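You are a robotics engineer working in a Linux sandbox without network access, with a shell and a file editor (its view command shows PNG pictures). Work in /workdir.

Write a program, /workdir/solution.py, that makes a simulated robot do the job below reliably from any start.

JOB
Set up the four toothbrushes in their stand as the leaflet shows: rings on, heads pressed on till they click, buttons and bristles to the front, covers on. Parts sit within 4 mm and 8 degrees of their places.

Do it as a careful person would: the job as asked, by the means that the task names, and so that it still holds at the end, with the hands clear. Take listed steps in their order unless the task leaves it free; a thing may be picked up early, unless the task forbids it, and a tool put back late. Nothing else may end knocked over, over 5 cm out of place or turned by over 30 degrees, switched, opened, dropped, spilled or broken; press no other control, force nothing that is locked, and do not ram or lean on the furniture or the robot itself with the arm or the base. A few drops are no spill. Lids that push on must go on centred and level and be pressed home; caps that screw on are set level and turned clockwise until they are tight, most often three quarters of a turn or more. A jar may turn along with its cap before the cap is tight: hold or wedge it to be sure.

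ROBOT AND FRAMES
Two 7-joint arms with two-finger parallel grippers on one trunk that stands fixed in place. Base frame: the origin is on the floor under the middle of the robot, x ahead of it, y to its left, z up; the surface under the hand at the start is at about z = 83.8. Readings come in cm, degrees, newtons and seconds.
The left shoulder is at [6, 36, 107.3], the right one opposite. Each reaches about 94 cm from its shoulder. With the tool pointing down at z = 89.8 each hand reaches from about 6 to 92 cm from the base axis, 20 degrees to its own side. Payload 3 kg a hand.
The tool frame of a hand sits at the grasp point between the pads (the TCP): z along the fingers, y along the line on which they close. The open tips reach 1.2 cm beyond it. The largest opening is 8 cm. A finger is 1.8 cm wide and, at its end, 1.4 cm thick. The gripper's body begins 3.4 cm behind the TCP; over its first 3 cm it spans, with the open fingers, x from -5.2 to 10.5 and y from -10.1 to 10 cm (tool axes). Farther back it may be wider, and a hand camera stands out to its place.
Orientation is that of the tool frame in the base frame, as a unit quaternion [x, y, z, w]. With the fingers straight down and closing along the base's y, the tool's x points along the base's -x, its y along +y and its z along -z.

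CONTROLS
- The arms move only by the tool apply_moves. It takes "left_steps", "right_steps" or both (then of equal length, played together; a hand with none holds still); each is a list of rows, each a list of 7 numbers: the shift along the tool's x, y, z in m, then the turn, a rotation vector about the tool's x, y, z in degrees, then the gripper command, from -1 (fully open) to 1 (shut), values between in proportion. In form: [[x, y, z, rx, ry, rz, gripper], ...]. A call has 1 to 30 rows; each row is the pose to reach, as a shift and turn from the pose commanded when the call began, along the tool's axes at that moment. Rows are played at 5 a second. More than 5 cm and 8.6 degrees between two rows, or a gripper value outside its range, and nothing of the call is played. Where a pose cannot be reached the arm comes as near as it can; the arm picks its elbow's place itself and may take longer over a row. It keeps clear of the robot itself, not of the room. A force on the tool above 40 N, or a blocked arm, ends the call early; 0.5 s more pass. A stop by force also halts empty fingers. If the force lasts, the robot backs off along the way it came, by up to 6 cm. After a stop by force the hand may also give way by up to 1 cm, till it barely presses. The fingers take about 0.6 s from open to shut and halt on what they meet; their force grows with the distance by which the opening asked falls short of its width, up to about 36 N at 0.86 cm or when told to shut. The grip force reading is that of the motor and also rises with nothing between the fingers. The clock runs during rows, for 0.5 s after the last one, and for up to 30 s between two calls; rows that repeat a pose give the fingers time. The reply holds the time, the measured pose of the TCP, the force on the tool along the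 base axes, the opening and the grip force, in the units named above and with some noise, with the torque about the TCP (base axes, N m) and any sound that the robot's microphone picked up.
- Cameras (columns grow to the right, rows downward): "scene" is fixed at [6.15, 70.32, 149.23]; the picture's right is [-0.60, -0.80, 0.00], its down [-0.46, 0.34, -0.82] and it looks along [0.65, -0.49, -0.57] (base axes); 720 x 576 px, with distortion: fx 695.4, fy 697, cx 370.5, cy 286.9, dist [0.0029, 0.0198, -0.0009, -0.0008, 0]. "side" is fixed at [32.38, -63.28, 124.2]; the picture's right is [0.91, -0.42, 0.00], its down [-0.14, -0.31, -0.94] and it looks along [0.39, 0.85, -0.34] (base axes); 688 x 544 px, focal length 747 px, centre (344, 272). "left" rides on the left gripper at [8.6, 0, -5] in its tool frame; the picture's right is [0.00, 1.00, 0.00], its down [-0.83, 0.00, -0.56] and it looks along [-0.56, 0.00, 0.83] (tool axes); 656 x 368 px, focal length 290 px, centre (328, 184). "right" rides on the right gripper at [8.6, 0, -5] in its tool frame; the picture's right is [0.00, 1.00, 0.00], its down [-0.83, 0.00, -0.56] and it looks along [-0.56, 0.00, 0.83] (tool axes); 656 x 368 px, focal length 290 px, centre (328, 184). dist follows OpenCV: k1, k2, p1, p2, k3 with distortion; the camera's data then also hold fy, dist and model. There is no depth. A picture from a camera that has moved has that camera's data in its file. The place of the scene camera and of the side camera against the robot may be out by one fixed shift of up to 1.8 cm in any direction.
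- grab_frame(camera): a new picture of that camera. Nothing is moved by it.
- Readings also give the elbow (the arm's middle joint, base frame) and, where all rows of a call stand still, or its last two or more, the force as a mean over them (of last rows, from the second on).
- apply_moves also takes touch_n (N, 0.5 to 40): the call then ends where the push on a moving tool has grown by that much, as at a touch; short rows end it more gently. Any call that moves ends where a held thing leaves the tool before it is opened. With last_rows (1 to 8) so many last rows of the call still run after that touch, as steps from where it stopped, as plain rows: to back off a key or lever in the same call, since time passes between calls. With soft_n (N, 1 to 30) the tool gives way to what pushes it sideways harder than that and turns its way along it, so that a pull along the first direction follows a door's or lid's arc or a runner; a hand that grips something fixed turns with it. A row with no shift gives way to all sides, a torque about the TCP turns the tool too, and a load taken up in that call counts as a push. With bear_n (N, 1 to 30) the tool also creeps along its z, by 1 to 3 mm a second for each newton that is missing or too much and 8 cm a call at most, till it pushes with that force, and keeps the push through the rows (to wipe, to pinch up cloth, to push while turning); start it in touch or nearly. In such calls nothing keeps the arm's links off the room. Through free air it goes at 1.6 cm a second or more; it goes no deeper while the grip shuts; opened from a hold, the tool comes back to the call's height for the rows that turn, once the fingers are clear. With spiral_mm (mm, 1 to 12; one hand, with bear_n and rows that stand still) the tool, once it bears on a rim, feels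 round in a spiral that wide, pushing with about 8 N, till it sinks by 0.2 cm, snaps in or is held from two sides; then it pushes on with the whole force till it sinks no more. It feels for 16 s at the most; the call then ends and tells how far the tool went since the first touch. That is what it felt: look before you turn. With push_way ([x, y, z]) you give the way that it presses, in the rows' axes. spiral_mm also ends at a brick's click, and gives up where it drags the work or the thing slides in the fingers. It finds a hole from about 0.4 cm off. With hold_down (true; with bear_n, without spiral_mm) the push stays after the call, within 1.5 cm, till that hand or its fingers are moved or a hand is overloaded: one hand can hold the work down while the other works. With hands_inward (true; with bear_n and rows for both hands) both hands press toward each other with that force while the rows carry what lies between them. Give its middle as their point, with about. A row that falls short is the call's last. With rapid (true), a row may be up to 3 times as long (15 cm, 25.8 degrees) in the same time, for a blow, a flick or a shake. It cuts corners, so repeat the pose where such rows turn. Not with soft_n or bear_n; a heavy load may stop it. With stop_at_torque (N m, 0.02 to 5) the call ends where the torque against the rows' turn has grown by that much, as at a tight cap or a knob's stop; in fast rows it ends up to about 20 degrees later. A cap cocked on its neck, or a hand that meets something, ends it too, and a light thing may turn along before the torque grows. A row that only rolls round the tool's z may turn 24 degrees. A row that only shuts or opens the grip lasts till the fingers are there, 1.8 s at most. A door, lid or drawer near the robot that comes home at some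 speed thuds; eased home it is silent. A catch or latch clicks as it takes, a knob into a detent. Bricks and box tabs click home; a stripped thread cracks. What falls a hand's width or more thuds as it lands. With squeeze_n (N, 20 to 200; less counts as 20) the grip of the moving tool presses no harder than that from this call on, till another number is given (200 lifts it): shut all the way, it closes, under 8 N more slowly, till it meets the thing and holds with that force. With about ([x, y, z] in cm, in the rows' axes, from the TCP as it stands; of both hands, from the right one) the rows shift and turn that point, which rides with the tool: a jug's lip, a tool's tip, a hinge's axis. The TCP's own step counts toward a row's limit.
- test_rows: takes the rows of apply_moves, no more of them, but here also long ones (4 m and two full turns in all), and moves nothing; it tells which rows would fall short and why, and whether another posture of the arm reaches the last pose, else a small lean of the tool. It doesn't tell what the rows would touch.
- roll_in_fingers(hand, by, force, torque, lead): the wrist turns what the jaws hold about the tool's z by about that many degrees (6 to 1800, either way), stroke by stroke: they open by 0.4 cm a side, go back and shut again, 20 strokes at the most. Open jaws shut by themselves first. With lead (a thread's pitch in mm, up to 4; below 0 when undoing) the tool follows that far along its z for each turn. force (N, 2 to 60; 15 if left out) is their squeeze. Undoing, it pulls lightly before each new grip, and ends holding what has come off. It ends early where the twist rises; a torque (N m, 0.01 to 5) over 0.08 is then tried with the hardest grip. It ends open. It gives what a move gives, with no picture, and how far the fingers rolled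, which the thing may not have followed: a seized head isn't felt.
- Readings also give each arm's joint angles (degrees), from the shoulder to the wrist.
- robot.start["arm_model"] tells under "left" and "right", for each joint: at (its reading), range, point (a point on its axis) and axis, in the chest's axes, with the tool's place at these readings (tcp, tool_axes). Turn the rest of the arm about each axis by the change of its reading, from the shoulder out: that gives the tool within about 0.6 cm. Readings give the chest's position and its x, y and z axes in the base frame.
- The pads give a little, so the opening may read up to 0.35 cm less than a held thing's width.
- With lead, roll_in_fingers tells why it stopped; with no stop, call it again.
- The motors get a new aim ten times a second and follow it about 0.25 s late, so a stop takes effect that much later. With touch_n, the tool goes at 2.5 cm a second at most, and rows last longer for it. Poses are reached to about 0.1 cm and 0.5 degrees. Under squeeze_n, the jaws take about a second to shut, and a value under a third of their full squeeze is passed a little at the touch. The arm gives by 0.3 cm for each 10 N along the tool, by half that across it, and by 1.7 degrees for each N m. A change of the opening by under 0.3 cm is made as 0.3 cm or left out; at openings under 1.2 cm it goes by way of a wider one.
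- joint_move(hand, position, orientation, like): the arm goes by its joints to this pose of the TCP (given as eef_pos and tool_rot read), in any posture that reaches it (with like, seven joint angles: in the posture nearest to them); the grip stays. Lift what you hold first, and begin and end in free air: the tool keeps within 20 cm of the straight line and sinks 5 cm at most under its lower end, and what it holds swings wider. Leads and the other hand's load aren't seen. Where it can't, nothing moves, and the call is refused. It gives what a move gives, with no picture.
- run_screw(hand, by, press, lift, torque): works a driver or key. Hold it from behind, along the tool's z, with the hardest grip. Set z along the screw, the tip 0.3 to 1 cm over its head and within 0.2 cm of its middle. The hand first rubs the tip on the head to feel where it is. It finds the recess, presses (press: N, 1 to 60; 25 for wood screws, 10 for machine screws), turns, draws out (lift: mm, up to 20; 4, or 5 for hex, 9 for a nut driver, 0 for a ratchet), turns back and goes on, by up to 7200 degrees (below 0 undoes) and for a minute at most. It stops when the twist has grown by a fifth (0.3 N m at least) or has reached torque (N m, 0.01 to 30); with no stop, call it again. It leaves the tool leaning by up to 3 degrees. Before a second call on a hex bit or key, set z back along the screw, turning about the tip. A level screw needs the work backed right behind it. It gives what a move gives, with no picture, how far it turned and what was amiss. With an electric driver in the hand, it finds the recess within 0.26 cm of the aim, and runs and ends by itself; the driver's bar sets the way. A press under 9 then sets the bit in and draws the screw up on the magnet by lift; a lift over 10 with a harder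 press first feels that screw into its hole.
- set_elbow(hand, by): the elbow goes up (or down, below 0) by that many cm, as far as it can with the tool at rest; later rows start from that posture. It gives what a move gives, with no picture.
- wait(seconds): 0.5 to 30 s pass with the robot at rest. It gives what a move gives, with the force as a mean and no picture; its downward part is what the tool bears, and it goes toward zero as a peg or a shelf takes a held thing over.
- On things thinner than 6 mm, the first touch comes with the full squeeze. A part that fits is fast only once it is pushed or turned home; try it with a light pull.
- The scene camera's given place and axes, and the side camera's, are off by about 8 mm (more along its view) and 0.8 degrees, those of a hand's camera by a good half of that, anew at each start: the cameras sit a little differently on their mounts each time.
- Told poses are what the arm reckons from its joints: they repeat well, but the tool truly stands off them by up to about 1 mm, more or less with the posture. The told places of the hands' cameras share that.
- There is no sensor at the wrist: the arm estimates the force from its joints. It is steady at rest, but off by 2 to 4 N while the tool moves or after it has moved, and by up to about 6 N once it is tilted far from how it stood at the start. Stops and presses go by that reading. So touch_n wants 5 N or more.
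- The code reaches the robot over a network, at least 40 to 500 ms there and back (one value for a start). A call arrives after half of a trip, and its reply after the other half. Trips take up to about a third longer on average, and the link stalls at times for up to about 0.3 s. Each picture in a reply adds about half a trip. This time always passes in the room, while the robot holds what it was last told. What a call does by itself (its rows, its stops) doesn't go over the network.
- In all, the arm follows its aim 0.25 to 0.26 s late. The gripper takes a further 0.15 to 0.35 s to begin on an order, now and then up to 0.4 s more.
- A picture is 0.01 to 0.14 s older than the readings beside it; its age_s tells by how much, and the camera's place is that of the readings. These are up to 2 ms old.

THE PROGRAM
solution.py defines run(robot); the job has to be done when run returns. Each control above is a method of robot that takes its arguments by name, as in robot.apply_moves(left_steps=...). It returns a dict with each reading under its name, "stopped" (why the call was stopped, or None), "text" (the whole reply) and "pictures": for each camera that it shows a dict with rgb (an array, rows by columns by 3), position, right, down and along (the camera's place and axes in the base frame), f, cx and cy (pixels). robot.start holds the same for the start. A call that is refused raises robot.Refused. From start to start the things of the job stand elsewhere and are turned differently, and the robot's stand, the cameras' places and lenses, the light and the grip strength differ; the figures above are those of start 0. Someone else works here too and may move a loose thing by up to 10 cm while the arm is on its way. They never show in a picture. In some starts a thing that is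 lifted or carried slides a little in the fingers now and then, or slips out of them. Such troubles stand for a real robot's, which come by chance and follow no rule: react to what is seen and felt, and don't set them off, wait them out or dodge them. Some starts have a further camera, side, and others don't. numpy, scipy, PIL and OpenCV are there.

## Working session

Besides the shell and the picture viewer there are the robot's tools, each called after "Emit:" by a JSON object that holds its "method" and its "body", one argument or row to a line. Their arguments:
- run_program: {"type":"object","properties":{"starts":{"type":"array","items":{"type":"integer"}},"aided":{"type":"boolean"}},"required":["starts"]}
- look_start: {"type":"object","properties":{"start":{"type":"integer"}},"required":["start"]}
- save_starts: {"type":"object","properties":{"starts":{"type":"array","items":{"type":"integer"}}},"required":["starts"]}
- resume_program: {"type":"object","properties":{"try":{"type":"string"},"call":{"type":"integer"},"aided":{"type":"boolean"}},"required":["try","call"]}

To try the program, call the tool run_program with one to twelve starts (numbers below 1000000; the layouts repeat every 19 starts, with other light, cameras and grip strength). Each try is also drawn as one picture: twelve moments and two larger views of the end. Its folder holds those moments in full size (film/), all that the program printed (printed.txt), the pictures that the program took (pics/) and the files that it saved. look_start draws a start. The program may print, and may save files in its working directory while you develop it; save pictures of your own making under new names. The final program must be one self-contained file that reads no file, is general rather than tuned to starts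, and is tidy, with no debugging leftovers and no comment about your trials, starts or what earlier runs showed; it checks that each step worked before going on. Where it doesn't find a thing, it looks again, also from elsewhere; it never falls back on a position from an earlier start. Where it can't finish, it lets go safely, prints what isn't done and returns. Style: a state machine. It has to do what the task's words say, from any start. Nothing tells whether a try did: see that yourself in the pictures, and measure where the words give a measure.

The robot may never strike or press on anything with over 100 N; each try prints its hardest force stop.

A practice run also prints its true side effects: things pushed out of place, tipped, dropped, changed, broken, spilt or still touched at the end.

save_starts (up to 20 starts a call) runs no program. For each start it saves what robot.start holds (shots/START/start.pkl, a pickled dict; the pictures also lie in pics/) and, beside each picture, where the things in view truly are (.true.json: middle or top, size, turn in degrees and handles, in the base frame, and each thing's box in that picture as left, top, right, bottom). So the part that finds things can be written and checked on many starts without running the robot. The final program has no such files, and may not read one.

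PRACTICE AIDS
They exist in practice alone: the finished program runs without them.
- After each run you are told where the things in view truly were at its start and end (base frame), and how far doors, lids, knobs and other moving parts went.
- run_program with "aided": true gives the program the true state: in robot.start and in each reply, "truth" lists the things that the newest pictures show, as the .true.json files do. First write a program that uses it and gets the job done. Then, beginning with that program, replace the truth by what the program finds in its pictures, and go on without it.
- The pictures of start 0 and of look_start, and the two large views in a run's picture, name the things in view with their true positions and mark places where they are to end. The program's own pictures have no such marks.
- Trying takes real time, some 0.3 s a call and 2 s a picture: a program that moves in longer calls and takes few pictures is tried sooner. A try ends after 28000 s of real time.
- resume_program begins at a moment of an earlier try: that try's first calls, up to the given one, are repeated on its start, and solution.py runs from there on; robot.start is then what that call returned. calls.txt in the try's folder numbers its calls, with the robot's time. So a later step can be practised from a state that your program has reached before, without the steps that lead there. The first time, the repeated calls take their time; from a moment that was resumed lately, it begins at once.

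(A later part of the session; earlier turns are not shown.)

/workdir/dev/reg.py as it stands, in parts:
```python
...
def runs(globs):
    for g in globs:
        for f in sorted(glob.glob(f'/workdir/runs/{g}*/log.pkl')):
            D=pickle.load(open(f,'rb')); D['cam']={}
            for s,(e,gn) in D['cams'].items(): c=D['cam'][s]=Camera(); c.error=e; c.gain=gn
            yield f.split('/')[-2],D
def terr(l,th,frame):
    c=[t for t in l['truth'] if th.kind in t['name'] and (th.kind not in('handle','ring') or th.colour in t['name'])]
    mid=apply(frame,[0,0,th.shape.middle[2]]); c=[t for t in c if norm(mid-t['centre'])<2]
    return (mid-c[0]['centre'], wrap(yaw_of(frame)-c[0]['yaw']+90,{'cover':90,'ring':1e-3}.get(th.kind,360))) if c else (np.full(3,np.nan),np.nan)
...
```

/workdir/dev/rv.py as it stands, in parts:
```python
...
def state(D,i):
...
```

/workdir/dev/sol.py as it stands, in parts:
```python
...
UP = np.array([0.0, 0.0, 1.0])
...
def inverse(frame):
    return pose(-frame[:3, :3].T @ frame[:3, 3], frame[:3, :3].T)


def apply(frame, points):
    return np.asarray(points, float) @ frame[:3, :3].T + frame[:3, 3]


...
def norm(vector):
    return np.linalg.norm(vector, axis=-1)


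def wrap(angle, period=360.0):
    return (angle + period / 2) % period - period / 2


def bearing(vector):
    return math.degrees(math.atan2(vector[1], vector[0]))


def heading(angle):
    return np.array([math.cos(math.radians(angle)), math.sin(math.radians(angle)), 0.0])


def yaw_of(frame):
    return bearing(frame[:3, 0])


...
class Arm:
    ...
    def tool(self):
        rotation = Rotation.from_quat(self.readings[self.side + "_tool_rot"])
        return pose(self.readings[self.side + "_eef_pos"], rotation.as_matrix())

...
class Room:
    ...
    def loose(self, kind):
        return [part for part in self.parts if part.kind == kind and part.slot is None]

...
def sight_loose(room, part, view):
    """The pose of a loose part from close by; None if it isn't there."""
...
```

Emit:
{"method": "run_program", "body": {
  "starts": [14,16,2,7],
  "aided": true
}}

```text
start 14: the program ran to its end; ended at 962 s after 361 calls; force stops 0; side effects: none; picture: runs/021_start14/film.png
truly, at the start (base frame, cm): toothbrush stand middle [81.8, 17.9, 85.6], turned -90.0 degrees; teal toothbrush handle middle [80.5, 43.3, 92.0], turned -90.0 degrees; yellow marker ring middle [73.1, 51.1, 85.0], turned -20.0 degrees; blue brush cover middle [74.6, 0.1, 85.8], turned -90.0 degrees; black toothbrush handle middle [80.5, 56.5, 92.0], turned -90.0 degrees; red marker ring middle [71.5, 36.7, 85.0], turned -90.0 degrees; blue brush cover middle [74.7, -6.5, 85.8], turned -90.0 degrees; pink toothbrush handle middle [80.5, 36.7, 92.0], turned -90.0 degrees; green marker ring middle [72.9, 58.1, 85.0], turned 66.0 degrees; blue brush cover middle [74.7, -13.1, 85.8], turned -90.0 degrees; purple toothbrush handle middle [80.5, 49.9, 92.0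], turned -90.0 degrees; orange marker ring middle [71.5, 43.3, 85.0], turned -90.0 degrees; blue brush cover middle [74.8, -19.7, 85.8], turned -90.0 degrees; white brush head middle [83.5, 0.2, 88.2], turned -90.0 degrees; white brush head middle [83.6, -6.5, 88.2], turned -50.0 degrees; white brush head middle [83.7, -13.0, 88.2], turned -120.0 degrees
truly, at the end (base frame, cm): toothbrush stand middle [81.8, 17.9, 85.6], turned -90.0 degrees; teal toothbrush handle middle [81.9, 25.4, 92.1], turned -90.0 degrees; yellow marker ring middle [81.9, 25.4, 97.1], turned -32.0 degrees; blue brush cover middle [81.6, 20.3, 103.8], turned -86.0 degrees; black toothbrush handle middle [81.9, 20.3, 92.1], turned -90.0 degrees; red marker ring middle [81.9, 20.3, 97.1], turned -101.0 degrees; blue brush cover middle [81.5, 25.4, 103.8], turned -89.0 degrees; pink toothbrush handle middle [81.9, 15.4, 92.1], turned -87.0 degrees; green marker ring middle [81.8, 15.4, 97.1], turned 39.0 degrees; blue brush cover middle [81.5, 10.4, 103.8], turned -95.0 degrees; purple toothbrush handle middle [81.8, 10.4, 92.1], turned -85.0 degrees; orange marker ring middle [81.9, 10.5, 97.1], turned -121.0 degrees; blue brush cover middle [81.6, 15.4, 103.8], turned -10.0 degrees; white brush head middle [81.8, 20.3, 101.1], turned -87.0 degrees; white brush head middle [81.8, 25.4, 101.1], turned -89.0 degrees; white brush head middle [81.8, 15.4, 101.1], turned -98.0 degrees
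Not done: the head of brush 3 from the left doesn't face the front.

start 16: the program ran to its end; ended at 1021 s after 404 calls; force stops 0; side effects: none; picture: runs/021_start16/film.png
truly, at the start (base frame, cm): toothbrush stand middle [73.0, 6.6, 85.6], turned -116.0 degrees; teal toothbrush handle middle [76.3, 31.1, 92.0], turned -96.0 degrees; yellow marker ring middle [68.1, 38.7, 85.0], turned -96.0 degrees; blue brush cover middle [71.4, -10.2, 85.8], turned -89.0 degrees; black toothbrush handle middle [77.7, 44.2, 92.0], turned -96.0 degrees; red marker ring middle [66.6, 25.6, 85.0], turned -96.0 degrees; blue brush cover middle [71.5, -16.8, 85.8], turned -89.0 degrees; pink toothbrush handle middle [75.6, 24.6, 92.0], turned -96.0 degrees; green marker ring middle [68.8, 45.2, 85.0], turned -96.0 degrees; blue brush cover middle [71.6, -23.4, 85.8], turned -89.0 degrees; purple toothbrush handle middle [77.0, 37.7, 92.0], turned -96.0 degrees; orange marker ring middle [67.3, 32.1, 85.0], turned -96.0 degrees; blue brush cover middle [71.6, -30.0, 85.8], turned -89.0 degrees; white brush head middle [80.4, -10.1, 88.2], turned -89.0 degrees; white brush head middle [80.4, -16.8, 88.2], turned -49.0 degrees; white brush head middle [80.5, -23.3, 88.2], turned -119.0 degrees
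truly, at the end (base frame, cm): toothbrush stand middle [73.0, 6.6, 85.6], turned -116.0 degrees; teal toothbrush handle middle [76.4, 13.2, 92.1], turned -117.0 degrees; yellow marker ring middle [76.4, 13.2, 97.1], turned -114.0 degrees; blue brush cover middle [69.4, 0.0, 103.8], turned -130.0 degrees; black toothbrush handle middle [74.2, 8.8, 92.1], turned -112.0 degrees; red marker ring middle [74.2, 8.8, 97.1], turned -107.0 degrees; blue brush cover middle [76.1, 13.2, 103.8], turned -107.0 degrees; pink toothbrush handle middle [72.0, 4.3, 92.1], turned -116.0 degrees; green marker ring middle [72.0, 4.3, 97.1], turned -137.0 degrees; blue brush cover middle [71.7, 4.5, 103.8], turned -40.0 degrees; purple toothbrush handle middle [69.7, -0.1, 92.1], turned -116.0 degrees; orange marker ring middle [69.8, -0.1, 97.1], turned -115.0 degrees; blue brush cover middle [73.9, 8.8, 103.8], turned -17.0 degrees; white brush head middle [76.3, 13.2, 101.1], turned -105.0 degrees; white brush head middle [71.9, 4.4, 101.1], turned -123.0 degrees; white brush head middle [74.1, 8.8, 101.1], turned -108.0 degrees
Setback: the fingers met something on their way down to the head.
Not done: the head of brush 2 from the left doesn't face the front.
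Not done: the head of brush 1 from the left doesn't face the front.

start 2: the program ran to its end; ended at 922 s after 412 calls; force stops 0; side effects: none; picture: runs/021_start2/film.png
truly, at the start (base frame, cm): toothbrush stand middle [81.7, 15.9, 85.6], turned -80.0 degrees; teal toothbrush handle middle [85.4, 40.9, 92.0], turned -90.0 degrees; yellow marker ring middle [76.4, 47.6, 85.0], turned -90.0 degrees; blue brush cover middle [72.7, -2.1, 85.8], turned -93.0 degrees; black toothbrush handle middle [85.4, 54.1, 92.0], turned -90.0 degrees; red marker ring middle [74.8, 33.0, 85.0], turned -53.0 degrees; blue brush cover middle [72.4, -8.7, 85.8], turned -93.0 degrees; pink toothbrush handle middle [85.3, 34.3, 92.0], turned -90.0 degrees; green marker ring middle [76.4, 54.2, 85.0], turned -90.0 degrees; blue brush cover middle [72.0, -15.3, 85.8], turned -93.0 degrees; purple toothbrush handle middle [85.4, 47.5, 92.0], turned -90.0 degrees; orange marker ring middle [76.4, 41.0, 85.0], turned -90.0 degrees; blue brush cover middle [71.7, -21.9, 85.8], turned -93.0 degrees; white brush head middle [81.6, -2.6, 88.2], turned -93.0 degrees; white brush head middle [81.3, -9.2, 88.2], turned -53.0 degrees; white brush head middle [81.0, -15.7, 88.2], turned -123.0 degrees
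truly, at the end (base frame, cm): toothbrush stand middle [81.7, 15.9, 85.6], turned -80.0 degrees; teal toothbrush handle middle [80.5, 23.4, 92.1], turned -81.0 degrees; yellow marker ring middle [80.5, 23.4, 97.1], turned -105.0 degrees; blue brush cover middle [80.2, 23.3, 103.8], turned -76.0 degrees; black toothbrush handle middle [81.4, 18.4, 92.1], turned -80.0 degrees; red marker ring middle [81.4, 18.4, 97.1], turned -85.0 degrees; blue brush cover middle [81.1, 18.3, 103.8], turned -82.0 degrees; pink toothbrush handle middle [82.2, 13.5, 92.1], turned -79.0 degrees; green marker ring middle [82.2, 13.5, 97.1], turned -111.0 degrees; blue brush cover middle [81.9, 13.6, 103.8], turned -87.0 degrees; purple toothbrush handle middle [83.1, 8.6, 92.1], turned -85.0 degrees; orange marker ring middle [83.1, 8.7, 97.1], turned -97.0 degrees; blue brush cover middle [82.7, 8.5, 103.8], turned -76.0 degrees; white brush head middle [81.3, 18.4, 101.1], turned -82.0 degrees; white brush head middle [83.0, 8.6, 101.1], turned -74.0 degrees; white brush head middle [82.1, 13.5, 101.1], turned -86.0 degrees
Setback: the purple handle slid in the fingers.
All four brushes are set up.

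start 7: the program ran to its end; ended at 718 s after 293 calls; force stops 0; side effects: none; picture: runs/021_start7/film.png
truly, at the start (base frame, cm): toothbrush stand middle [74.7, 5.2, 85.6], turned -87.0 degrees; teal toothbrush handle middle [71.9, 30.4, 92.0], turned -85.0 degrees; yellow marker ring middle [62.3, 36.2, 85.0], turned -85.0 degrees; blue brush cover middle [63.0, -13.7, 85.8], turned -90.0 degrees; black toothbrush handle middle [70.6, 43.6, 92.0], turned -85.0 degrees; red marker ring middle [63.5, 23.0, 85.0], turned -85.0 degrees; blue brush cover middle [61.4, -18.5, 85.8], turned 78.0 degrees; pink toothbrush handle middle [72.5, 23.9, 92.0], turned -85.0 degrees; green marker ring middle [61.7, 42.7, 85.0], turned -85.0 degrees; blue brush cover middle [63.1, -26.9, 85.8], turned -90.0 degrees; purple toothbrush handle middle [71.2, 37.0, 92.0], turned -85.0 degrees; orange marker ring middle [62.9, 29.6, 85.0], turned -85.0 degrees; blue brush cover middle [63.1, -33.5, 85.8], turned -90.0 degrees; white brush head middle [72.0, -13.7, 88.2], turned -90.0 degrees; white brush head middle [72.0, -20.4, 88.2], turned -50.0 degrees; white brush head middle [72.0, -26.9, 88.2], turned -120.0 degrees
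truly, at the end (base frame, cm): toothbrush stand middle [74.7, 5.2, 85.6], turned -87.0 degrees; teal toothbrush handle middle [74.4, 12.7, 92.1], turned -86.0 degrees; yellow marker ring middle [74.4, 12.7, 97.1], turned -106.0 degrees; blue brush cover middle [73.9, 12.6, 103.8], turned -85.0 degrees; black toothbrush handle middle [74.6, 7.7, 92.1], turned -86.0 degrees; red marker ring middle [74.5, 7.7, 97.1], turned -93.0 degrees; blue brush cover middle [74.3, 7.7, 103.8], turned -176.0 degrees; pink toothbrush handle middle [74.9, 2.7, 92.1], turned -87.0 degrees; green marker ring middle [74.9, 2.7, 97.1], turned -146.0 degrees; blue brush cover middle [74.6, 2.7, 103.8], turned -179.0 degrees; purple toothbrush handle middle [75.2, -2.2, 92.1], turned -86.0 degrees; orange marker ring middle [75.2, -2.2, 97.1], turned -71.0 degrees; blue brush cover middle [74.9, -2.2, 103.8], turned -87.0 degrees; white brush head middle [74.3, 12.7, 101.1], turned -85.0 degrees; white brush head middle [74.5, 7.7, 101.1], turned -85.0 degrees; white brush head middle [74.8, 2.7, 101.1], turned -87.0 degrees
All four brushes are set up.
```

```bash
cd /workdir; grep -n -A400 "head at" runs/021_start16/dev.txt | grep -v "play t=" | sed -n '1,95p' | cut -c1-210
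```

```text
59:== call 149 t=397 cpu=58 head at [ 80.63 -23.38  84.58] -> 1  right side 35 pitch 25 cost 4.6
60-    sight_loose #36 head d [ 0.12 -0.    0.  ] 8 err [ 0.23 -0.09 -0.03] -1 lean 0.3/0
62-    sight_held #37 head s 1.00/87 d [ 0.03 -0.04 -0.17] [-0.28 -0.2  -0.21] err [ 0.11 -0.01  0.01] -5 lean 0.5/1
63-    sight_fitted #37 black handle s 0.85/172 own 0.80 b 0.92 d [ 0.13 -0.02 -0.02] -0 err [ 0.07 -0.05  0.03] -1 lean 0.2/0
67-    sight_fitted #38 head s 0.87/189 own 0.96 b 0.00 d [ 0.1   0.04 -0.03] 5 err [ 0.28 -0.02 -0.03] -0 lean 0.7/0
68-  twist
70-    sight_fitted #39 head s 0.90/188 own 0.88 b 0.00 d [-0.09 -0.03 -0.04] 8 err [ 0.26 -0.08 -0.04] 2 lean 0.7/0
71-  twist
73-    sight_fitted #40 head s 0.92/189 own 0.91 b 0.00 d [-0.03  0.02 -0.04] 4 err [ 0.31 -0.06 -0.04] 1 lean 0.6/0
74-  twist
76-    sight_fitted #41 head s 0.90/191 own 0.89 b 0.00 d [-0.08  0.03 -0.04] 2 err [ 0.3  -0.03 -0.05] 2 lean 0.6/0
77:== call 189 t=489 cpu=61 head at [ 80.45 -10.19  84.61] -> 0  left side 0 pitch 30 cost 5.7
78-    sight_loose #42 head d [-0.01  0.03 -0.02] 0 err [ 0.03 -0.06 -0.02] -1 lean 0.1/0
80-    sight_held #43 head s 0.88/90 d [ 0.09 -0.08 -0.22] [-0.44 -0.26  0.51] err [-0.07  0.02  0.  ] -12 lean 0.5/2
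81-    sight_fitted #43 teal handle s 0.88/170 own 0.98 b 1.00 d [ 0.14 -0.08 -0.06] 1 err [ 0.05 -0.07 -0.01] -0 lean 0.3/0
85-    sight_fitted #44 head s 0.88/192 own 0.95 b 0.00 d [ 0.06  0.03 -0.06] 11 err [ 0.1  -0.04 -0.07] -2 lean 0.5/0
86-  twist
88-    sight_fitted #45 head s 0.82/194 own 0.96 b 0.00 d [-0.01 -0.06 -0.04] 1 err [ 0.14 -0.14 -0.04] -2 lean 0.5/0
89-  twist
91-    sight_fitted #46 head s 0.92/192 own 0.95 b 0.00 d [-0.13  0.03 -0.05] 2 err [ 0.07 -0.05 -0.05] -1 lean 0.6/0
92-  twist
94-    sight_fitted #47 head s 0.91/193 own 0.98 b 0.00 d [-0.05  0.01 -0.04] 1 err [ 0.09 -0.08 -0.04] -0 lean 0.6/0
95-  twist
97-    sight_fitted #48 head s 0.90/193 own 0.95 b 0.00 d [-0.06  0.04 -0.05] 1 err [ 0.17 -0.09 -0.06] -2 lean 0.4/0
98-  twist
100-    sight_fitted #49 head s 0.90/192 own 0.95 b 0.00 d [-0.05  0.05 -0.05] 1 err [ 0.17 -0.06 -0.05] -1 lean 0.6/0
101-  twist
103-    sight_fitted #50 head s 0.91/192 own 0.95 b 0.00 d [-0.12  0.05 -0.04] 1 err [ 0.12 -0.03 -0.04] -1 lean 0.6/0
104-  twist
106-    sight_fitted #51 head s 0.89/193 own 0.96 b 0.00 d [ 0.07 -0.06 -0.05] 0 err [ 0.15 -0.1  -0.06] -2 lean 0.3/0
107:== call 259 t=635 cpu=64 head at [ 80.49 -16.78  84.6 ] -> 2  right side 0 pitch 30 cost 4.5
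108-    sight_loose #52 head d [ 0.27  0.06 -0.01] -5 err [ 0.17  0.09 -0.01] 1 lean 0.3/0
110-    sight_held #53 head s 0.89/97 d [-0.08  0.05 -0.19] [-0.04  0.06  0.04] err [ 0.46 -0.2  -0.04] 7 lean 0.2/3
111-    sight_fitted #53 pink handle s 0.89/150 own 0.92 b 0.94 d [ 0.24 -0.09 -0.02] 0 err [ 0.07 -0.12  0.03] 1 lean 0.2/0
115-    sight_fitted #54 head s 0.81/198 own 0.78 b 0.00 d [0.05 0.03 0.02] -5 err [ 0.25 -0.1   0.01] 1 lean 0.6/1
116:== call 278 t=683 cpu=65 head at [ 80.67 -29.97  84.59] -> 3  right side 10 pitch 10 cost 2.5
117-    sight_loose #55 head d [-0.01 -0.17 -0.02] 1 
119-    sight_held #56 head s 0.82/71 d [ 0.05 -0.08 -0.09] [-0.46 -0.26 -0.87] 
120-    sight_fitted #56 purple handle s 0.94/129 own 0.93 b 0.96 d [ 0.13 -0.1  -0.01] -1 err [-0.03 -0.06  0.04] -1 lean 0.2/0
124-    sight_fitted #57 head s 0.81/155 own 0.92 b 0.00 d [ 0.08  0.05 -0.1 ] -11 
125-  twist
127-  !! twist Setback('the fingers met something on their way down to the head')
128-  recover
129-  survey
130-    take_stock #69 missing [] st[73.   6.5 83.8]154 co[ 71.6 -17.   84.6]90 co[ 71.5 -10.4  84.6]90 co[ 71.6 -23.6  84.6]91 co[ 71.6 -30.2  84.6]360
131-  inspect
132-    sight_fitted #70 stand s 0.88/259 own 0.86 b 0.00 d [ 0.05 -0.07 -0.05] -1 err [ 0.09 -0.17 -0.05] -0 lean 0.1/0
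133-    sight_fitted #70 pink handle s 0.95/84 own 0.93 b 1.00 d [-0.16  0.17  0.01] -0 err [-0.03 -0.06  0.06] 1 lean 0.2/0
134-    sight_fitted #70 purple handle s 0.96/83 own 0.95 b 1.00 d [-0.15  0.18 -0.01] 2 err [-0.01 -0.06  0.04] 1 lean 0.1/0
135-    sight_fitted #70 black handle s 0.95/81 own 0.95 b 1.00 d [-0.13  0.05 -0.04] 12 err [ 0.01 -0.08  0.01] -0 lean 0.1/0
136-    sight_fitted #70 teal handle s 0.96/82 own 0.95 b 1.00 d [-0.07 -0.01  0.  ] 6 err [-0.06 -0.05  0.05] -2 lean 0.1/0
137-    sight_fitted #70 yellow ring s 0.97/38 own 0.97 b 0.00 d [-0.12  0.01 -0.02] -0 err [-0.06 -0.05 -0.06] -0 lean 0.0/0
138-    sight_fitted #70 red ring s 0.90/40 own 0.90 b 0.00 d [-0.12  0.05 -0.03] -0 err [-0.01 -0.07 -0.07] 0 lean 0.1/0
139-    sight_fitted #70 orange ring s 0.97/39 own 0.97 b 0.00 d [-0.15  0.1  -0.03] -0 err [-0.04 -0.11 -0.07] 0 lean 0.0/0
140-    sight_fitted #70 green ring s 0.97/37 own 0.97 b 0.00 d [-0.09  0.09 -0.06] -0 err [ 0.07 -0.11 -0.1 ] 0 lean 0.1/0
141-    sight_fitted #70 head s 0.85/111 own 1.00 b 0.00 d [-0.32  0.03 -0.03] -2 err [ 0.14 -0.1  -0.03] -0 lean 0.4/0
142-    sight_fitted #70 head s 0.92/117 own 1.00 b 0.00 d [-0.31  0.17  0.02] 3 err [-0.03 -0.04  0.02] 1 lean 0.3/0
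143-    sight_fitted #70 head s 0.88/112 own 1.00 b 0.00 d [-0.12  0.16 -0.02] -2 err [ 0.1  -0.19 -0.02] -0 lean 0.5/0
144-    sight_fitted #70 head s 0.93/117 own 0.97 b 0.00 d [-0.2  0.2  0. ] -0 
145-== call 332 t=834 cpu=94 cover at [ 71.6  -30.18  84.57] -> 1  right side 0 pitch 20 cost 3.6
146-    sight_loose #71 cover d [ 0.06  0.02 -0.02] 0 err [ 0.06 -0.05  0.  ] -0 lean 0.3/0
148-    sight_held #72 cover s 0.96/102 d [0.04 0.06 0.04] [-0.08  0.12  0.39] err [ 0.13  0.14 -0.04] 0 lean 0.1/1
149-    sight_fitted #72 head s 0.89/173 own 0.96 b 0.00 d [-0.26  0.15  0.01] -1 err [0.18 0.01 0.01] 1 lean 0.2/0
151-    sight_fitted #73 cover s 0.96/103 own 0.96 b 0.00 d [-0.02  0.   -0.05] -0 err [ 0.05  0.11 -0.1 ] -0 lean 0.1/0
152-== call 349 t=879 cpu=97 cover at [ 71.57 -16.99  84.56] -> 0  left side 0 pitch 30 cost 3.3
153-    sight_loose #74 cover d [-0.04  0.02 -0.03] 0 err [ 0.03 -0.07 -0.02] -0 lean 0.1/0
155-    sight_held #75 cover s 0.95/111 d [ 0.05 -0.04  0.05] [-0.15 -0.29  1.36] err [ 0.01 -0.01  0.01] 1 lean 0.7/0
156-    sight_fitted #75 head s 0.85/190 own 0.91 b 0.00 d [-0.18  0.14 -0.05] 1 err [ 0.11 -0.06 -0.05] -1 lean 0.5/0
158-    sight_fitted #76 cover s 0.89/107 own 0.89 b 0.00 d [ 0.04 -0.04 -0.06] -2 err [ 0.06 -0.01 -0.11] -0 lean 0.0/0
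159-== call 367 t=929 cpu=99 cover at [ 71.58 -23.58  84.56] -> 2  right side 0 pitch 20 cost 1.3
160-    sight_loose #77 cover d [ 0.08 -0.   -0.01] -1 err [ 0.05 -0.08 -0.  ] 0 lean 0.5/0
162-    sight_held #78 cover s 0.69/97 d [-0.19 -0.15  0.1 ] [-1.36  1.38 10.23] err [-0.12 -0.01  0.01] 10 lean 2.0/1
163-    sight_fitted #78 head s 0.70/164 own 0.76 b 0.00 d [-0.1   0.19  0.08] -2 err [ 0.11 -0.13  0.08] -0 lean 0.1/0
164-    sight_held #79 cover s 0.74/96 d [0.05 0.   0.01] [-0.54  0.63 -2.39] err [-0.05 -0.01  0.07] 8 lean 0.9/1
165-    sight_fitted #79 head s 0.83/180 own 0.77 b 0.00 d [ 0.1   0.07 -0.  ] -0 err [ 0.19 -0.06 -0.01] -0 lean 0.2/0
167-    sight_fitted #80 cover s 0.64/107 own 0.64 b 0.00 d [-0.02  0.03 -0.01] -6 err [ 0.08  0.06 -0.06] 1 lean 0.1/1
168-== call 385 t=971 cpu=100 cover at [ 71.52 -10.38  84.6 ] -> 3  right side 0 pitch 10 cost 1.0
169-    sight_loose #81 cover d [ 0.    0.08 -0.01] -0 err [0.02 0.   0.03] 0 lean 0.1/0
171-    sight_held #82 cover s 0.66/90 d [ 0.06 -0.03 -0.01] [-0.42  0.02  0.6 ] err [ 0.19  0.07 -0.02] 1 lean 0.8/0
172-    sight_fitted #82 head s 0.93/158 own 1.00 b 0.00 d [-0.08  0.27  0.03] -2 
174-    sight_fitted #83 cover s 0.89/97 own 0.89 b 0.00 d [-0.01  0.04 -0.03] -1 err [ 0.13  0.11 -0.08] 0 lean 0.1/0
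175-  inspect
176-    sight_fitted #84 stand s 0.87/279 own 0.83 b 0.00 d [ 0.02  0.   -0.1 ] 0 err [ 0.1  -0.17 -0.1 ] -0 lean 0.1/0
177-    sight_fitted #84 pink handle s 0.93/85 own 0.90 b 1.00 d [-0.19  0.18  0.01] -0 err [-0.04 -0.04  0.06] 1 lean 0.1/0
178-    sight_fitted #84 purple handle s 0.95/85 own 0.94 b 1.00 d [-0.2   0.19 -0.01] 2 err [-0.01 -0.06  0.04] 2 lean 0.1/0
179-    sight_fitted #84 black handle s 0.96/80 own 0.95 b 1.00 d [-0.13  0.06 -0.04] 12 err [ 0.   -0.07  0.01] -0 lean 0.0/0
180-    sight_fitted #84 teal handle s 0.95/82 own 0.93 b 1.00 d [-0.07 -0.01 -0.  ] 6 err [-0.07 -0.04  0.05] -2 lean 0.1/0
181-    sight_fitted #84 yellow ring s 1.00/36 own 1.00 b 0.00 d [-0.12  0.   -0.02] 0 err [-0.07 -0.03 -0.06] 0 lean 0.0/0
182-    sight_fitted #84 red ring s 0.90/34 own 0.90 b 0.00 d [-0.13  0.06 -0.02] 0 err [-0.02 -0.06 -0.06] 0 lean 0.1/0
183-    sight_fitted #84 orange ring s 0.97/33 own 0.97 b 0.00 d [-0.2   0.12 -0.04] -0 err [-0.04 -0.09 -0.08] 0 lean 0.1/0
184-    sight_fitted #84 green ring s 0.93/35 own 0.93 b 0.00 d [-0.2   0.1  -0.05] -0 err [-0.01 -0.1  -0.09] -0 lean 0.1/0
185-    sight_fitted #84 cover s 0.83/65 own 0.83 b 0.00 d [ 0.05 -0.18 -0.07] 0 err [ 0.1  -0.07 -0.12] 0 lean 0.1/0
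186-    sight_fitted #84 cover s 0.81/67 own 0.81 b 0.00 d [ 0.11 -0.03 -0.07] 0 err [ 0.16 -0.01 -0.12] 0 lean 0.2/0
187-    sight_fitted #84 cover s 0.98/65 own 0.98 b 0.00 d [-0.04 -0.22 -0.06] -1 err [ 0.05 -0.17 -0.11] 0 lean 0.3/0
188-    sight_fitted #84 cover s 0.91/68 own 0.91 b 0.00 d [-0.1  -0.27 -0.05] -5 err [ 0.06 -0.17 -0.1 ] -4 lean 0.3/0
```

```bash
cd /workdir && grep -n -A400 "head at" runs/021_start14/dev.txt | grep -v "play t=" | sed -n '1,62p' | cut -c1-210
```

```text
59:== call 150 t=377 cpu=64 head at [ 83.71 -13.01  84.59] -> 0 [75.   9.  83.8] right side 0 pitch 20 cost 5.5
60-    sight_loose #36 head d [ 0.11 -0.02 -0.02] 12 err [ 0.12 -0.04 -0.04] -2 lean 0.2/0
61-    sight_loose #37 head d [ 0.01 -0.   -0.01] 3 err [ 0.15 -0.03 -0.05] 1 lean 0.3/0
63-    sight_held #38 head s 0.74/103 d [-0.03  0.    0.08] [ 0.02 -0.14 -1.2 ] err [0.1  0.08 0.07] -1 lean 0.2/0
64-  put_down
66:== call 166 t=424 cpu=79 head at [83.64 -6.42 84.6 ] -> 1 [79.   1.  84.6] right side 0 pitch 25 cost 4.3
67-    sight_loose #39 head d [ 0.1   0.07 -0.01] 0 err [ 0.15  0.16 -0.01] -0 lean 0.2/0
69-    sight_held #40 head s 0.52/99 d [ 0.02  0.09 -0.2 ] [1.63 0.23 3.66] err [-0.04  0.04  0.08] -16 lean 1.8/2
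70-  put_down
72:== call 179 t=461 cpu=152 head at [ 83.78 -19.59  84.62] -> 3  right side 35 pitch 35 cost 8.2
73-    sight_loose #41 head d [ 0.13  0.12 -0.02] 1 
75-    sight_held #42 head s 0.71/127 d [-0.06 -0.01 -0.1 ] [ 0.03 -0.08  1.06] 
76-    sight_fitted #42 purple handle s 0.83/145 own 0.86 b 0.69 d [ 0.05  0.16 -0.03] 0 err [0.06 0.07 0.02] 1 lean 0.2/0
80-    sight_fitted #43 head s 0.81/182 own 0.96 b 0.00 d [ 0.16  0.04 -0.02] -7 
81-  twist
83-    sight_fitted #44 head s 0.79/202 own 0.98 b 0.00 d [-0.16 -0.07  0.  ] -0 
84:== call 202 t=539 cpu=236 head at [79.   1.  84.6] -> 0  left side 0 pitch 25 cost 2.5
85-    sight_loose #45 head d [ 0.02 -0.12 -0.01] 15 err [ 0.03  0.08 -0.02] -1 lean 0.2/0
86-    sight_loose #46 head d [-0.03  0.04 -0.01] 1 err [ 0.01  0.12 -0.03] -0 lean 0.3/0
88-    sight_held #47 head s 0.88/82 d [ 0.15 -0.05 -0.16] [-0.05 -0.62  0.82] err [ 0.05 -0.03 -0.04] -1 lean 0.9/0
89-    sight_fitted #47 teal handle s 0.93/181 own 0.94 b 1.00 d [-0.01  0.   -0.03] -0 err [-0.03 -0.06  0.02] -0 lean 0.1/0
93-    sight_fitted #48 head s 0.86/179 own 0.94 b 0.00 d [ 0.05  0.03 -0.02] 1 err [ 0.11 -0.02 -0.02] 0 lean 0.0/1
94:== call 224 t=621 cpu=317 head at [83.45  0.16 84.66] -> 1 [78.  -3.  84.6] right side 10 pitch 30 cost 7.5
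95-    sight_loose #49 head d [ 0.23  0.14 -0.02] -8 err [0.09 0.09 0.04] 2 lean 0.3/0
97-    sight_held #50 head s 0.67/117 d [-0.02  0.04 -0.07] [-0.44 -0.33 -0.43] err [ 0.13 -0.02  0.02] 7 lean 0.5/0
98-  put_down
100:== call 239 t=684 cpu=320 head at [78.  -3.  84.6] -> 1  left side 35 pitch 25 cost 4.0
101-    sight_loose #51 head d [-0.24 -0.12 -0.02] -6 err [ 0.08 -0.12 -0.02] 1 lean 0.2/0
103-    sight_held #52 head s 0.99/82 d [ 0.1   0.04 -0.1 ] [ 0.18 -0.47  0.23] err [-0.01 -0.05 -0.03] -2 lean 0.7/1
104-    sight_fitted #52 black handle s 0.65/174 own 0.43 b 0.96 d [-0.04  0.03 -0.01] -0 err [-0.12 -0.07  0.04] 0 lean 0.2/0
108-    sight_fitted #53 head s 0.80/183 own 0.96 b 0.00 d [ 0.03 -0.12 -0.02] 3 err [ 0.01 -0.06 -0.02] 0 lean 0.8/1
109:== call 260 t=737 cpu=322 head at [75.   9.  83.8] -> 2  left side -35 pitch 10 cost 5.0
110-    sight_loose #54 head d [ 0.01 -0.07 -0.02] 1 err [ 0.01  0.03 -0.03] 0 lean 0.1/0
112-    sight_held #55 head s 0.87/68 d [ 0.08 -0.13 -0.02] [-0.42 -0.48 -0.02] err [ 0.06 -0.1  -0.05] 10 lean 0.4/1
113-    sight_fitted #55 pink handle s 0.89/125 own 0.82 b 0.84 d [-0.08 -0.02 -0.01] 1 err [-0.04 -0.06  0.04] 1 lean 0.2/0
117-    sight_fitted #56 head s 0.87/155 own 0.96 b 0.00 d [ 0.11  0.05 -0.05] -11 err [ 0.07 -0.11 -0.06] -0 lean 0.3/0
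118-  twist
120-    sight_fitted #57 head s 0.86/155 own 0.98 b 0.00 d [ 0.01 -0.05 -0.06] -2 err [ 0.07 -0.08 -0.06] -0 lean 0.2/0
121-== call 282 t=782 cpu=324 cover at [ 74.75 -19.66  84.55] -> 3 [74.   7.  83.8] right side 0 pitch 20 cost 3.3
122-    sight_loose #58 cover d [ 0.05  0.09 -0.02] -1 err [ 0.09  0.02 -0.01] -0 lean 0.4/0
124-    sight_held #59 cover s 0.62/72 d [ 0.05  0.16 -0.05] [-2.93  1.59 -1.14] err [ 0.11  0.23 -0.12] -1 lean 3.6/1
125-  put_down
127-== call 298 t=819 cpu=326 cover at [ 74.68 -13.06  84.59] -> 3  left side 0 pitch 30 cost 2.8
128-    sight_loose #60 cover d [-0.01 -0.   -0.02] -1 err [-0.03 -0.06  0.02] -0 lean 0.1/0
130-    sight_held #61 cover s 0.95/111 d [ 0.03 -0.04  0.03] [-0.06 -0.22  0.39] err [ 0.05 -0.1  -0.02] 1 lean 0.2/1
131-    sight_fitted #61 head s 0.90/186 own 0.89 b 0.00 d [-0.07 -0.24  0.01] -0 
133-    sight_fitted #62 cover s 0.91/105 own 0.91 b 0.00 d [ 0.1  -0.06 -0.03] -1 err [ 0.14 -0.05 -0.08] -1 lean 0.1/0
134-== call 315 t=863 cpu=328 cover at [74.   7.  83.8] -> 2  left side 0 pitch 25 cost 1.7
135-    sight_loose #63 cover d [-0.13 -0.23 -0.03] 0 err [-0.03 -0.04  0.02] -1 lean 0.3/0
137-    sight_held #64 cover s 0.97/104 d [ 0.02 -0.04  0.04] [-0.45 -0.01  1.31] err [0.   0.02 0.03] 2 lean 0.4/0
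138-    sight_fitted #64 head s 0.91/174 own 0.96 b 0.00 d [ 0.06  0.08 -0.05] -0 err [ 0.14 -0.03 -0.05] -1 lean 0.4/0
140-    sight_fitted #65 cover s 0.91/103 own 0.91 b 0.00 d [ 0.06 -0.07 -0.06] -1 err [ 0.11 -0.07 -0.11] 0 lean 0.1/0
141-== call 328 t=890 cpu=329 cover at [74.59 -6.48 84.59] -> 0  left side 0 pitch 20 cost 1.5
142-    sight_loose #66 cover d [ 0.01 -0.03 -0.02] -1 err [-0.09 -0.1   0.02] -0 lean 0.3/0
144-    sight_held #67 cover s 0.92/95 d [0.1  0.02 0.03] [ 0.48 -0.09  0.55] err [0.05 0.01 0.02] 1 lean 0.7/1
145-    sight_fitted #67 head s 0.89/166 own 1.00 b 0.00 d [-0.02 -0.   -0.02] 0 err [ 0.12 -0.02 -0.03] 1 lean 0.5/0
147-    sight_fitted #68 cover s 0.96/98 own 0.96 b 0.00 d [-0.03 -0.05 -0.06] -0 err [ 0.09 -0.07 -0.11] 0 lean 0.1/0
148-== call 343 t=923 cpu=330 cover at [74.52  0.09 84.61] -> 1  left side 0 pitch 20 cost 1.3
149-    sight_loose #69 cover d [ 0.03  0.04 -0.03] 0 err [-0.05 -0.07  0.03] 0 lean 0.3/0
151-    sight_held #70 cover s 1.00/89 d [ 0.16 -0.02  0.  ] [ 0.32  0.11 -0.07] err [ 0.06 -0.05 -0.01] -1 lean 0.4/0
152-    sight_fitted #70 head s 0.88/165 own 0.92 b 0.00 d [ 0.06 -0.12 -0.04] -0 err [ 0.11 -0.01 -0.04] 0 lean 0.5/0
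154-    sight_fitted #71 cover s 0.88/98 own 0.88 b 0.00 d [ 0.05 -0.   -0.07] -0 err [ 0.06 -0.03 -0.12] -1 lean 0.1/0
```

```bash
cd /workdir && cat > /tmp/d.py <<'E'
import sys; sys.path.insert(0,'/workdir/dev')
from reg import *
rows=[]
for name,D in runs(['015','016','017','018','019','020','021']):
    L=D['log']
    for i,l in enumerate(L):
        if l['state']=='align' and L[i-1]['state']=='approach' and l['side'] in l['loads'] and l['loads'][l['side']][0]=='head':
            ih=l['loads'][l['side']][2]; fr=l['tool']@ih
            c=[t for t in l['truth'] if 'head' in t['name'] and norm(apply(fr,(0,0,3.6))-t['centre'])<2]
            if not c: continue
            az=bearing(l['tool'][:3,1])-90; pit=math.degrees(math.asin(l['tool'][:3,2]@heading(az)))
            after=wrap(c[0]['yaw']-90-az-180); plan=wrap(yaw_of(fr)-az-180)
            a=L[i-1]; R,ar,v=state(D,i-1)
            th=min(R.loose('head'),key=lambda p:norm((p.frame[:3,3]-v.tool[:3,3])[:2])); f=sight_loose(R,th,v)
            if f is None: continue
            e,y=terr(a,th,f); yax=heading(yaw_of(f)-plan-180+90)
            rows.append((name[1:],i,l['side'][0],round(pit),round(plan-y,1),round(after,1),round(wrap(after-plan+y),1),'off',round(float(e@yax),2),round(float(e@np.cross(yax,UP)),2),'h',round(inverse(ih)[2,3],2),round(float(l['tool'][2,3]-c[0]['foot_top_z'][0]),2),'gap',l['gap'],'tilt',c[0]['tilt']))
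for r in sorted(rows,key=lambda r:(r[0][:2]>='20',r[4])): print(*r)
E
export OMP_NUM_THREADS=1; python3 /tmp/d.py
```

```text
16_start10 38 l 20 -35.2 -31.1 4.1 off -0.17 0.14 h 4.68 4.6 gap 0.68 tilt 0
16_start6 42 r 30 -24.2 -22.5 1.7 off -0.03 0.19 h 4.75 4.76 gap 0.67 tilt 0
15_start1 42 r 25 -24.1 -22.7 1.4 off 0.07 0.1 h 4.81 4.73 gap 0.67 tilt 0
16_start8 37 r 30 -23.4 -23.5 -0.0 off -0.01 0.17 h 4.73 4.71 gap 0.67 tilt 0
16_start8 45 r 30 -23.1 -22.5 0.6 off 0.0 0.2 h 4.75 4.75 gap 0.67 tilt 0
16_start6 39 r 30 -23.0 -22.5 0.5 off -0.04 0.21 h 4.73 4.67 gap 0.67 tilt 0
16_start7 49 r 20 -22.9 -22.7 0.3 off 0.1 0.17 h 4.64 4.68 gap 0.66 tilt 0
16_start8 40 r 30 -21.9 -21.9 0.0 off -0.03 0.23 h 4.71 4.7 gap 0.67 tilt 0
16_start3 37 r 26 -21.5 -22.1 -0.6 off 0.03 0.09 h 4.71 4.74 gap 0.67 tilt 1
15_start1 39 r 30 -11.8 -14.2 -2.5 off 0.11 0.25 h 4.72 4.73 gap 0.7 tilt 0
16_start10 43 r 30 -11.4 -11.7 -0.3 off -0.08 0.17 h 4.82 4.78 gap 0.68 tilt 1
16_start4 37 r 25 -10.5 -12.0 -1.5 off -0.03 0.13 h 4.71 4.73 gap 0.7 tilt 0
16_start3 40 r 30 -10.3 -11.4 -1.2 off 0.03 0.13 h 4.72 4.72 gap 0.7 tilt 0
15_start1 45 r 30 -10.1 -15.0 -4.9 off 0.08 0.06 h 4.67 4.68 gap 0.7 tilt 0
16_start7 56 r 25 -0.2 0.6 0.8 off 0.1 0.24 h 4.8 4.68 gap 0.72 tilt 0
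16_start4 46 r 10 -0.1 -0.5 -0.4 off -0.03 0.17 h 4.61 4.62 gap 0.72 tilt 1
16_start3 43 l 30 0.3 0.8 0.5 off 0.07 0.05 h 4.74 4.71 gap 0.72 tilt 1
16_start11 47 l 25 0.5 0.2 -0.4 off 0.01 0.2 h 4.74 4.74 gap 0.73 tilt 0
16_start11 44 l 10 0.6 0.5 -0.1 off 0.01 0.18 h 4.56 4.48 gap 0.73 tilt 0
16_start4 43 r 20 2.2 2.7 0.5 off -0.05 0.16 h 4.71 4.7 gap 0.72 tilt 0
16_start6 37 r 20 9.7 11.9 2.3 off -0.01 0.2 h 4.72 4.74 gap 0.7 tilt 0
16_start7 52 l 30 10.0 29.7 19.8 off -0.01 -0.12 h 4.84 4.75 gap 0.69 tilt 2
16_start9 43 r 25 10.5 13.8 3.3 off 0.02 0.17 h 4.73 4.72 gap 0.7 tilt 0
16_start10 41 r 10 10.6 12.2 1.6 off 0.0 0.17 h 4.59 4.57 gap 0.68 tilt 1
16_start6 45 l 20 11.3 12.9 1.6 off -0.05 0.2 h 4.67 4.69 gap 0.7 tilt 0
16_start9 40 r 25 34.1 30.7 -3.4 off 0.09 0.11 h 4.75 4.77 gap 0.7 tilt 1
16_start10 46 l 10 35.2 34.9 -0.3 off 0.04 0.11 h 4.61 4.44 gap 0.72 tilt 0
16_start11 41 l 20 35.7 33.5 -2.2 off 0.05 0.22 h 4.7 4.71 gap 0.7 tilt 0
16_start9 37 r 30 36.1 34.8 -1.3 off 0.1 0.24 h 4.75 4.8 gap 0.7 tilt 0
21_start14 52 l 25 -36.2 -33.2 3.0 off -0.12 0.08 h 4.49 4.56 gap 0.7 tilt 1
21_start16 37 r 25 -33.9 -30.1 3.7 off -0.1 0.22 h 4.44 4.62 gap 0.7 tilt 1
20_start7 151 r 25 -23.1 -23.3 -0.2 off 0.01 0.23 h 4.45 4.4 gap 0.78 tilt 1
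20_start18 57 r 30 -22.9 -24.4 -1.5 off -0.15 -0.05 h 4.47 4.38 gap 0.68 tilt 0
21_start7 43 r 20 -22.3 -22.4 -0.1 off 0.03 0.18 h 4.47 4.42 gap 0.72 tilt 1
20_start13 37 r 30 -22.1 -21.6 0.5 off -0.02 0.19 h 4.46 4.49 gap 0.74 tilt 1
20_start18 60 r 30 -21.3 -22.2 -0.9 off -0.14 -0.06 h 4.43 4.37 gap 0.68 tilt 0
21_start14 50 r 30 -12.4 -17.1 -4.7 off 0.07 0.11 h 4.52 4.61 gap 0.7 tilt 0
21_start7 37 r 25 -11.5 -11.2 0.2 off 0.1 0.28 h 4.5 4.45 gap 0.81 tilt 1
21_start2 57 r 35 -11.2 0.6 11.8 off -0.1 0.17 h 4.45 4.66 gap 0.72 tilt 3
21_start2 70 r 25 -10.4 -11.7 -1.3 off -0.08 0.27 h 4.53 4.53 gap 0.72 tilt 1
21_start14 38 r 20 -0.6 0.0 0.6 off 0.04 0.14 h 4.43 4.43 gap 0.76 tilt 0
21_start16 53 r 30 -0.6 -6.9 -6.4 off -0.04 0.19 h 4.47 4.62 gap 0.7 tilt 3
21_start2 53 r 20 -0.6 1.0 1.6 off -0.08 0.35 h 4.5 4.38 gap 0.77 tilt 1
20_start2 107 l 20 -0.3 -0.4 -0.1 off -0.09 0.01 h 4.53 4.58 gap 0.72 tilt 0
20_start13 46 r 20 -0.0 -0.8 -0.8 off 0.1 0.24 h 4.51 4.44 gap 0.74 tilt 0
21_start14 40 r 25 0.2 19.6 19.4 off 0.02 0.22 h 4.46 4.74 gap 0.67 tilt 2
21_start14 47 l 25 0.3 2.2 1.9 off 0.07 0.09 h 4.41 4.53 gap 0.72 tilt 0
20_start18 52 r 20 0.6 -0.6 -1.2 off -0.08 0.01 h 4.45 4.47 gap 0.72 tilt 0
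21_start16 43 l 30 1.2 12.8 11.7 off -0.06 0.03 h 4.44 4.67 gap 0.66 tilt 2
21_start7 40 l 30 10.0 10.6 0.6 off 0.0 0.03 h 4.46 4.58 gap 0.69 tilt 0
20_start2 51 r 20 10.3 10.9 0.6 off -0.04 0.31 h 4.52 4.45 gap 0.72 tilt 0
20_start13 40 l 30 11.6 11.5 -0.1 off 0.05 0.28 h 4.46 4.52 gap 0.81 tilt 1
20_start7 148 l 30 23.1 21.7 -1.4 off -0.09 -0.09 h 4.48 4.45 gap 0.69 tilt 1
20_start18 96 l 25 24.3 29.3 5.0 off -0.08 0.14 h 4.44 4.68 gap 0.68 tilt 1
21_start14 55 l 10 34.9 25.2 -9.6 off 0.03 0.01 h 4.48 4.46 gap 0.68 tilt 1
21_start2 65 l 25 36.4 30.3 -6.1 off -0.05 0.21 h 4.5 4.42 gap 0.73 tilt 1
21_start2 72 l 20 36.4 33.9 -2.5 off -0.13 0.14 h 4.42 4.41 gap 0.74 tilt 1
```

```bash
cd /workdir; sed -n '116,129p' runs/021_start16/dev.txt | cut -c1-230; echo; sed -n '1,30p' runs/021_start2/dev.txt | cut -c1-230; grep -c "play t=" runs/021_start*/dev.txt; grep -h "REACH\|UNTWIST\|!!" runs/021_start*/dev.txt | cut -c1-200
```

```text
== call 278 t=683 cpu=65 head at [ 80.67 -29.97  84.59] -> 3  right side 10 pitch 10 cost 2.5
    sight_loose #55 head d [-0.01 -0.17 -0.02] 1 
      play t=697.0 {'touch_n': 6} n=17 at [ 80.67 -30.18  89.06] left [ 0.   -0.04 -0.01] F [1.5 3.  1.9] gap 3.39 heard '' 
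    sight_held #56 head s 0.82/71 d [ 0.05 -0.08 -0.09] [-0.46 -0.26 -0.87] 
    sight_fitted #56 purple handle s 0.94/129 own 0.93 b 0.96 d [ 0.13 -0.1  -0.01] -1 err [-0.03 -0.06  0.04] -1 lean 0.2/0
      play t=715.0 {'touch_n': 7} n=9 at [ 69.78  -0.14 103.25] left [0.06 0.05 1.18] F [-0.7  3.9  0.9] gap 0.66 heard '' row 7 (right hand): TOUCH
      play t=719.9 {'touch_n': 30} n=20 at [ 69.81  -0.1  102.02] left [0.09 0.09 1.75] F [ 0.1  1.1 28.2] gap 0.66 heard 'snap' 
      play t=724.4 {} n=4 at [ 69.59  -0.23 106.17] left [-0.13 -0.04 -1.7 ] F [1.1 1.9 1.3] gap 2.96 heard '' 
    sight_fitted #57 head s 0.81/155 own 0.92 b 0.00 d [ 0.08  0.05 -0.1 ] -11 
  twist
      play t=730.6 {'touch_n': 6} n=17 at [ 69.79  -0.26 104.43] left [ 0.01 -0.06  2.36] F [0.  3.3 1.7] gap 2.96 heard '' row 11 (right hand): TOUCH
  !! twist Setback('the fingers met something on their way down to the head')
  recover
  survey

  survey
    take_stock #11 missing [] st[81.8 15.8 83.8]190 ha[85.3 40.8 84.6]180 ha[85.4 54.  84.6]179 ha[85.3 34.2 84.6]180 ha[85.4 47.4 84.6]180 ri[76.4 47.5 84.6]341 ri[74.8 32.9 84.6]342 ri[76.4 54.1 84.6]4 ri[76.3 40.8 84.6]357 he[ 
== call 26 t=54 cpu=33 purple handle at [85.37 47.4  84.64] -> 3  left side 0 pitch 30 cost 2.0
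    sight_loose #12 purple handle d [ 0.07 -0.04 -0.03] -1 err [ 0.01 -0.14  0.06] -1 lean 0.2/0
      play t=97.3 {'touch_n': 6} n=18 at [85.36 47.32 96.63] left [-0.04 -0.05 -0.02] F [-1.3 -1.5  1.1] gap 4.4 heard '' 
      play t=100.5 {} n=5 at [85.34 47.36 99.35] left [-0.02  0.04 -0.  ] F [-0.1  1.   1.6] gap 0.42 heard '' row 5 (left hand): the held thing left the tool
  !! grasp Setback('the purple handle slid in the fingers')
  recover
  regain
    sight_held #13 purple handle s 0.54/318 d [ 1.78  0.12 -2.61] [ 0.81 -9.34  4.53] err [ 0.53 -0.07 -0.02] 4 lean 9.5/1
    sight_held #14 purple handle s 0.69/297 d [-1.56 -0.44  0.16] [-2.35  7.44 -4.13] err [-0.09 -0.18  0.09] -0 lean 8.0/10
    sight_fitted #14 stand s 0.97/370 own 0.99 b 0.00 d [-0.08  0.    0.  ] -0 err [ 0.02 -0.1   0.  ] 0 lean 0.0/0
    sight_held #15 purple handle s 0.77/284 d [-0.17  0.01 -0.02] [-0.3   2.05  0.1 ] err [ 0.02 -0.15 -0.04] -1 lean 2.1/2
    sight_fitted #15 stand s 0.99/367 own 0.99 b 0.00 d [0.01 0.01 0.  ] 0 err [ 0.03 -0.09  0.  ] 0 lean 0.0/0
      play t=126.2 {'touch_n': 6} n=12 at [82.94  8.48 99.45] left [ 0.03 -0.04  0.39] F [ 0.7 -0.4  1.8] gap 0.41 heard '' row 12 (left hand): TOUCH
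    sight_fitted #16 purple handle s 0.80/191 own 0.79 b 0.88 d [ 0.07 -0.08 -0.04] -1 err [ 0.1  -0.14  0.01] -0 lean 0.2/0
  survey
    take_stock #28 missing [] st[81.8 15.8 83.8]190 ha[85.3 40.8 84.6]180 ha[85.4 54.  84.6]179 ha[85.3 34.2 84.6]180 ri[76.4 47.5 84.6]338 ri[74.8 32.9 84.6]357 ri[76.4 54.1 84.6]2 ri[76.3 40.9 84.6]352 he[81.8 -2.7 84.6]178 he[ 
  inspect
    sight_fitted #29 stand s 0.90/319 own 0.85 b 0.00 d [-0.05  0.02 -0.01] -0 err [ 0.03 -0.09 -0.01] -0 lean 0.0/0
    sight_fitted #29 purple handle s 0.99/125 own 0.98 b 1.00 d [ 0.03  0.01 -0.03] 2 err [ 0.05 -0.14  0.02] 2 lean 0.2/0
== call 79 t=208 cpu=55 pink handle at [85.32 34.19 84.61] -> 2  left side 0 pitch 30 cost 2.5
    sight_loose #30 pink handle d [ 0.08 -0.06 -0.02] -1 err [ 0.09 -0.14  0.04] -1 lean 0.2/0
      play t=218.9 {'touch_n': 6} n=18 at [85.41 34.15 96.61] left [ 0.03 -0.03 -0.02] F [-0.4  0.   1.8] gap 4.4 heard '' 
    sight_held #31 pink handle s 0.76/288 d [-0.19  0.06  0.03] [0.71 1.05 0.63] err [ 0.06 -0.04 -0.05] 0 lean 1.2/1
    sight_fitted #31 stand s 0.94/334 own 0.93 b 0.00 d [ 0.    0.02 -0.01] 0 err [ 0.04 -0.07 -0.01] 0 lean 0.0/0
      play t=238.8 {'touch_n': 6} n=11 at [82.19 13.45 96.69] left [ 0.05 -0.01  0.4 ] F [ 0.2 -0.6  6.6] gap 2.45 heard '' 
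    sight_fitted #32 pink handle s 0.87/269 own 0.88 b 1.00 d [ 0.06 -0.04 -0.02] -0 err [ 0.06 -0.15  0.03] -0 lean 0.3/0
== call 94 t=243 cpu=56 black handle at [85.42 54.   84.59] -> 1  left side 0 pitch 30 cost 2.5
    sight_loose #33 black handle d [ 0.08 -0.02 -0.02] 1 err [ 0.1  -0.12  0.03] -0 lean 0.0/0
runs/021_start14/dev.txt:50
runs/021_start16/dev.txt:51
runs/021_start2/dev.txt:54
runs/021_start7/dev.txt:39
  !! twist Setback('the fingers met something on their way down to the head')
  !! grasp Setback('the purple handle slid in the fingers')
```

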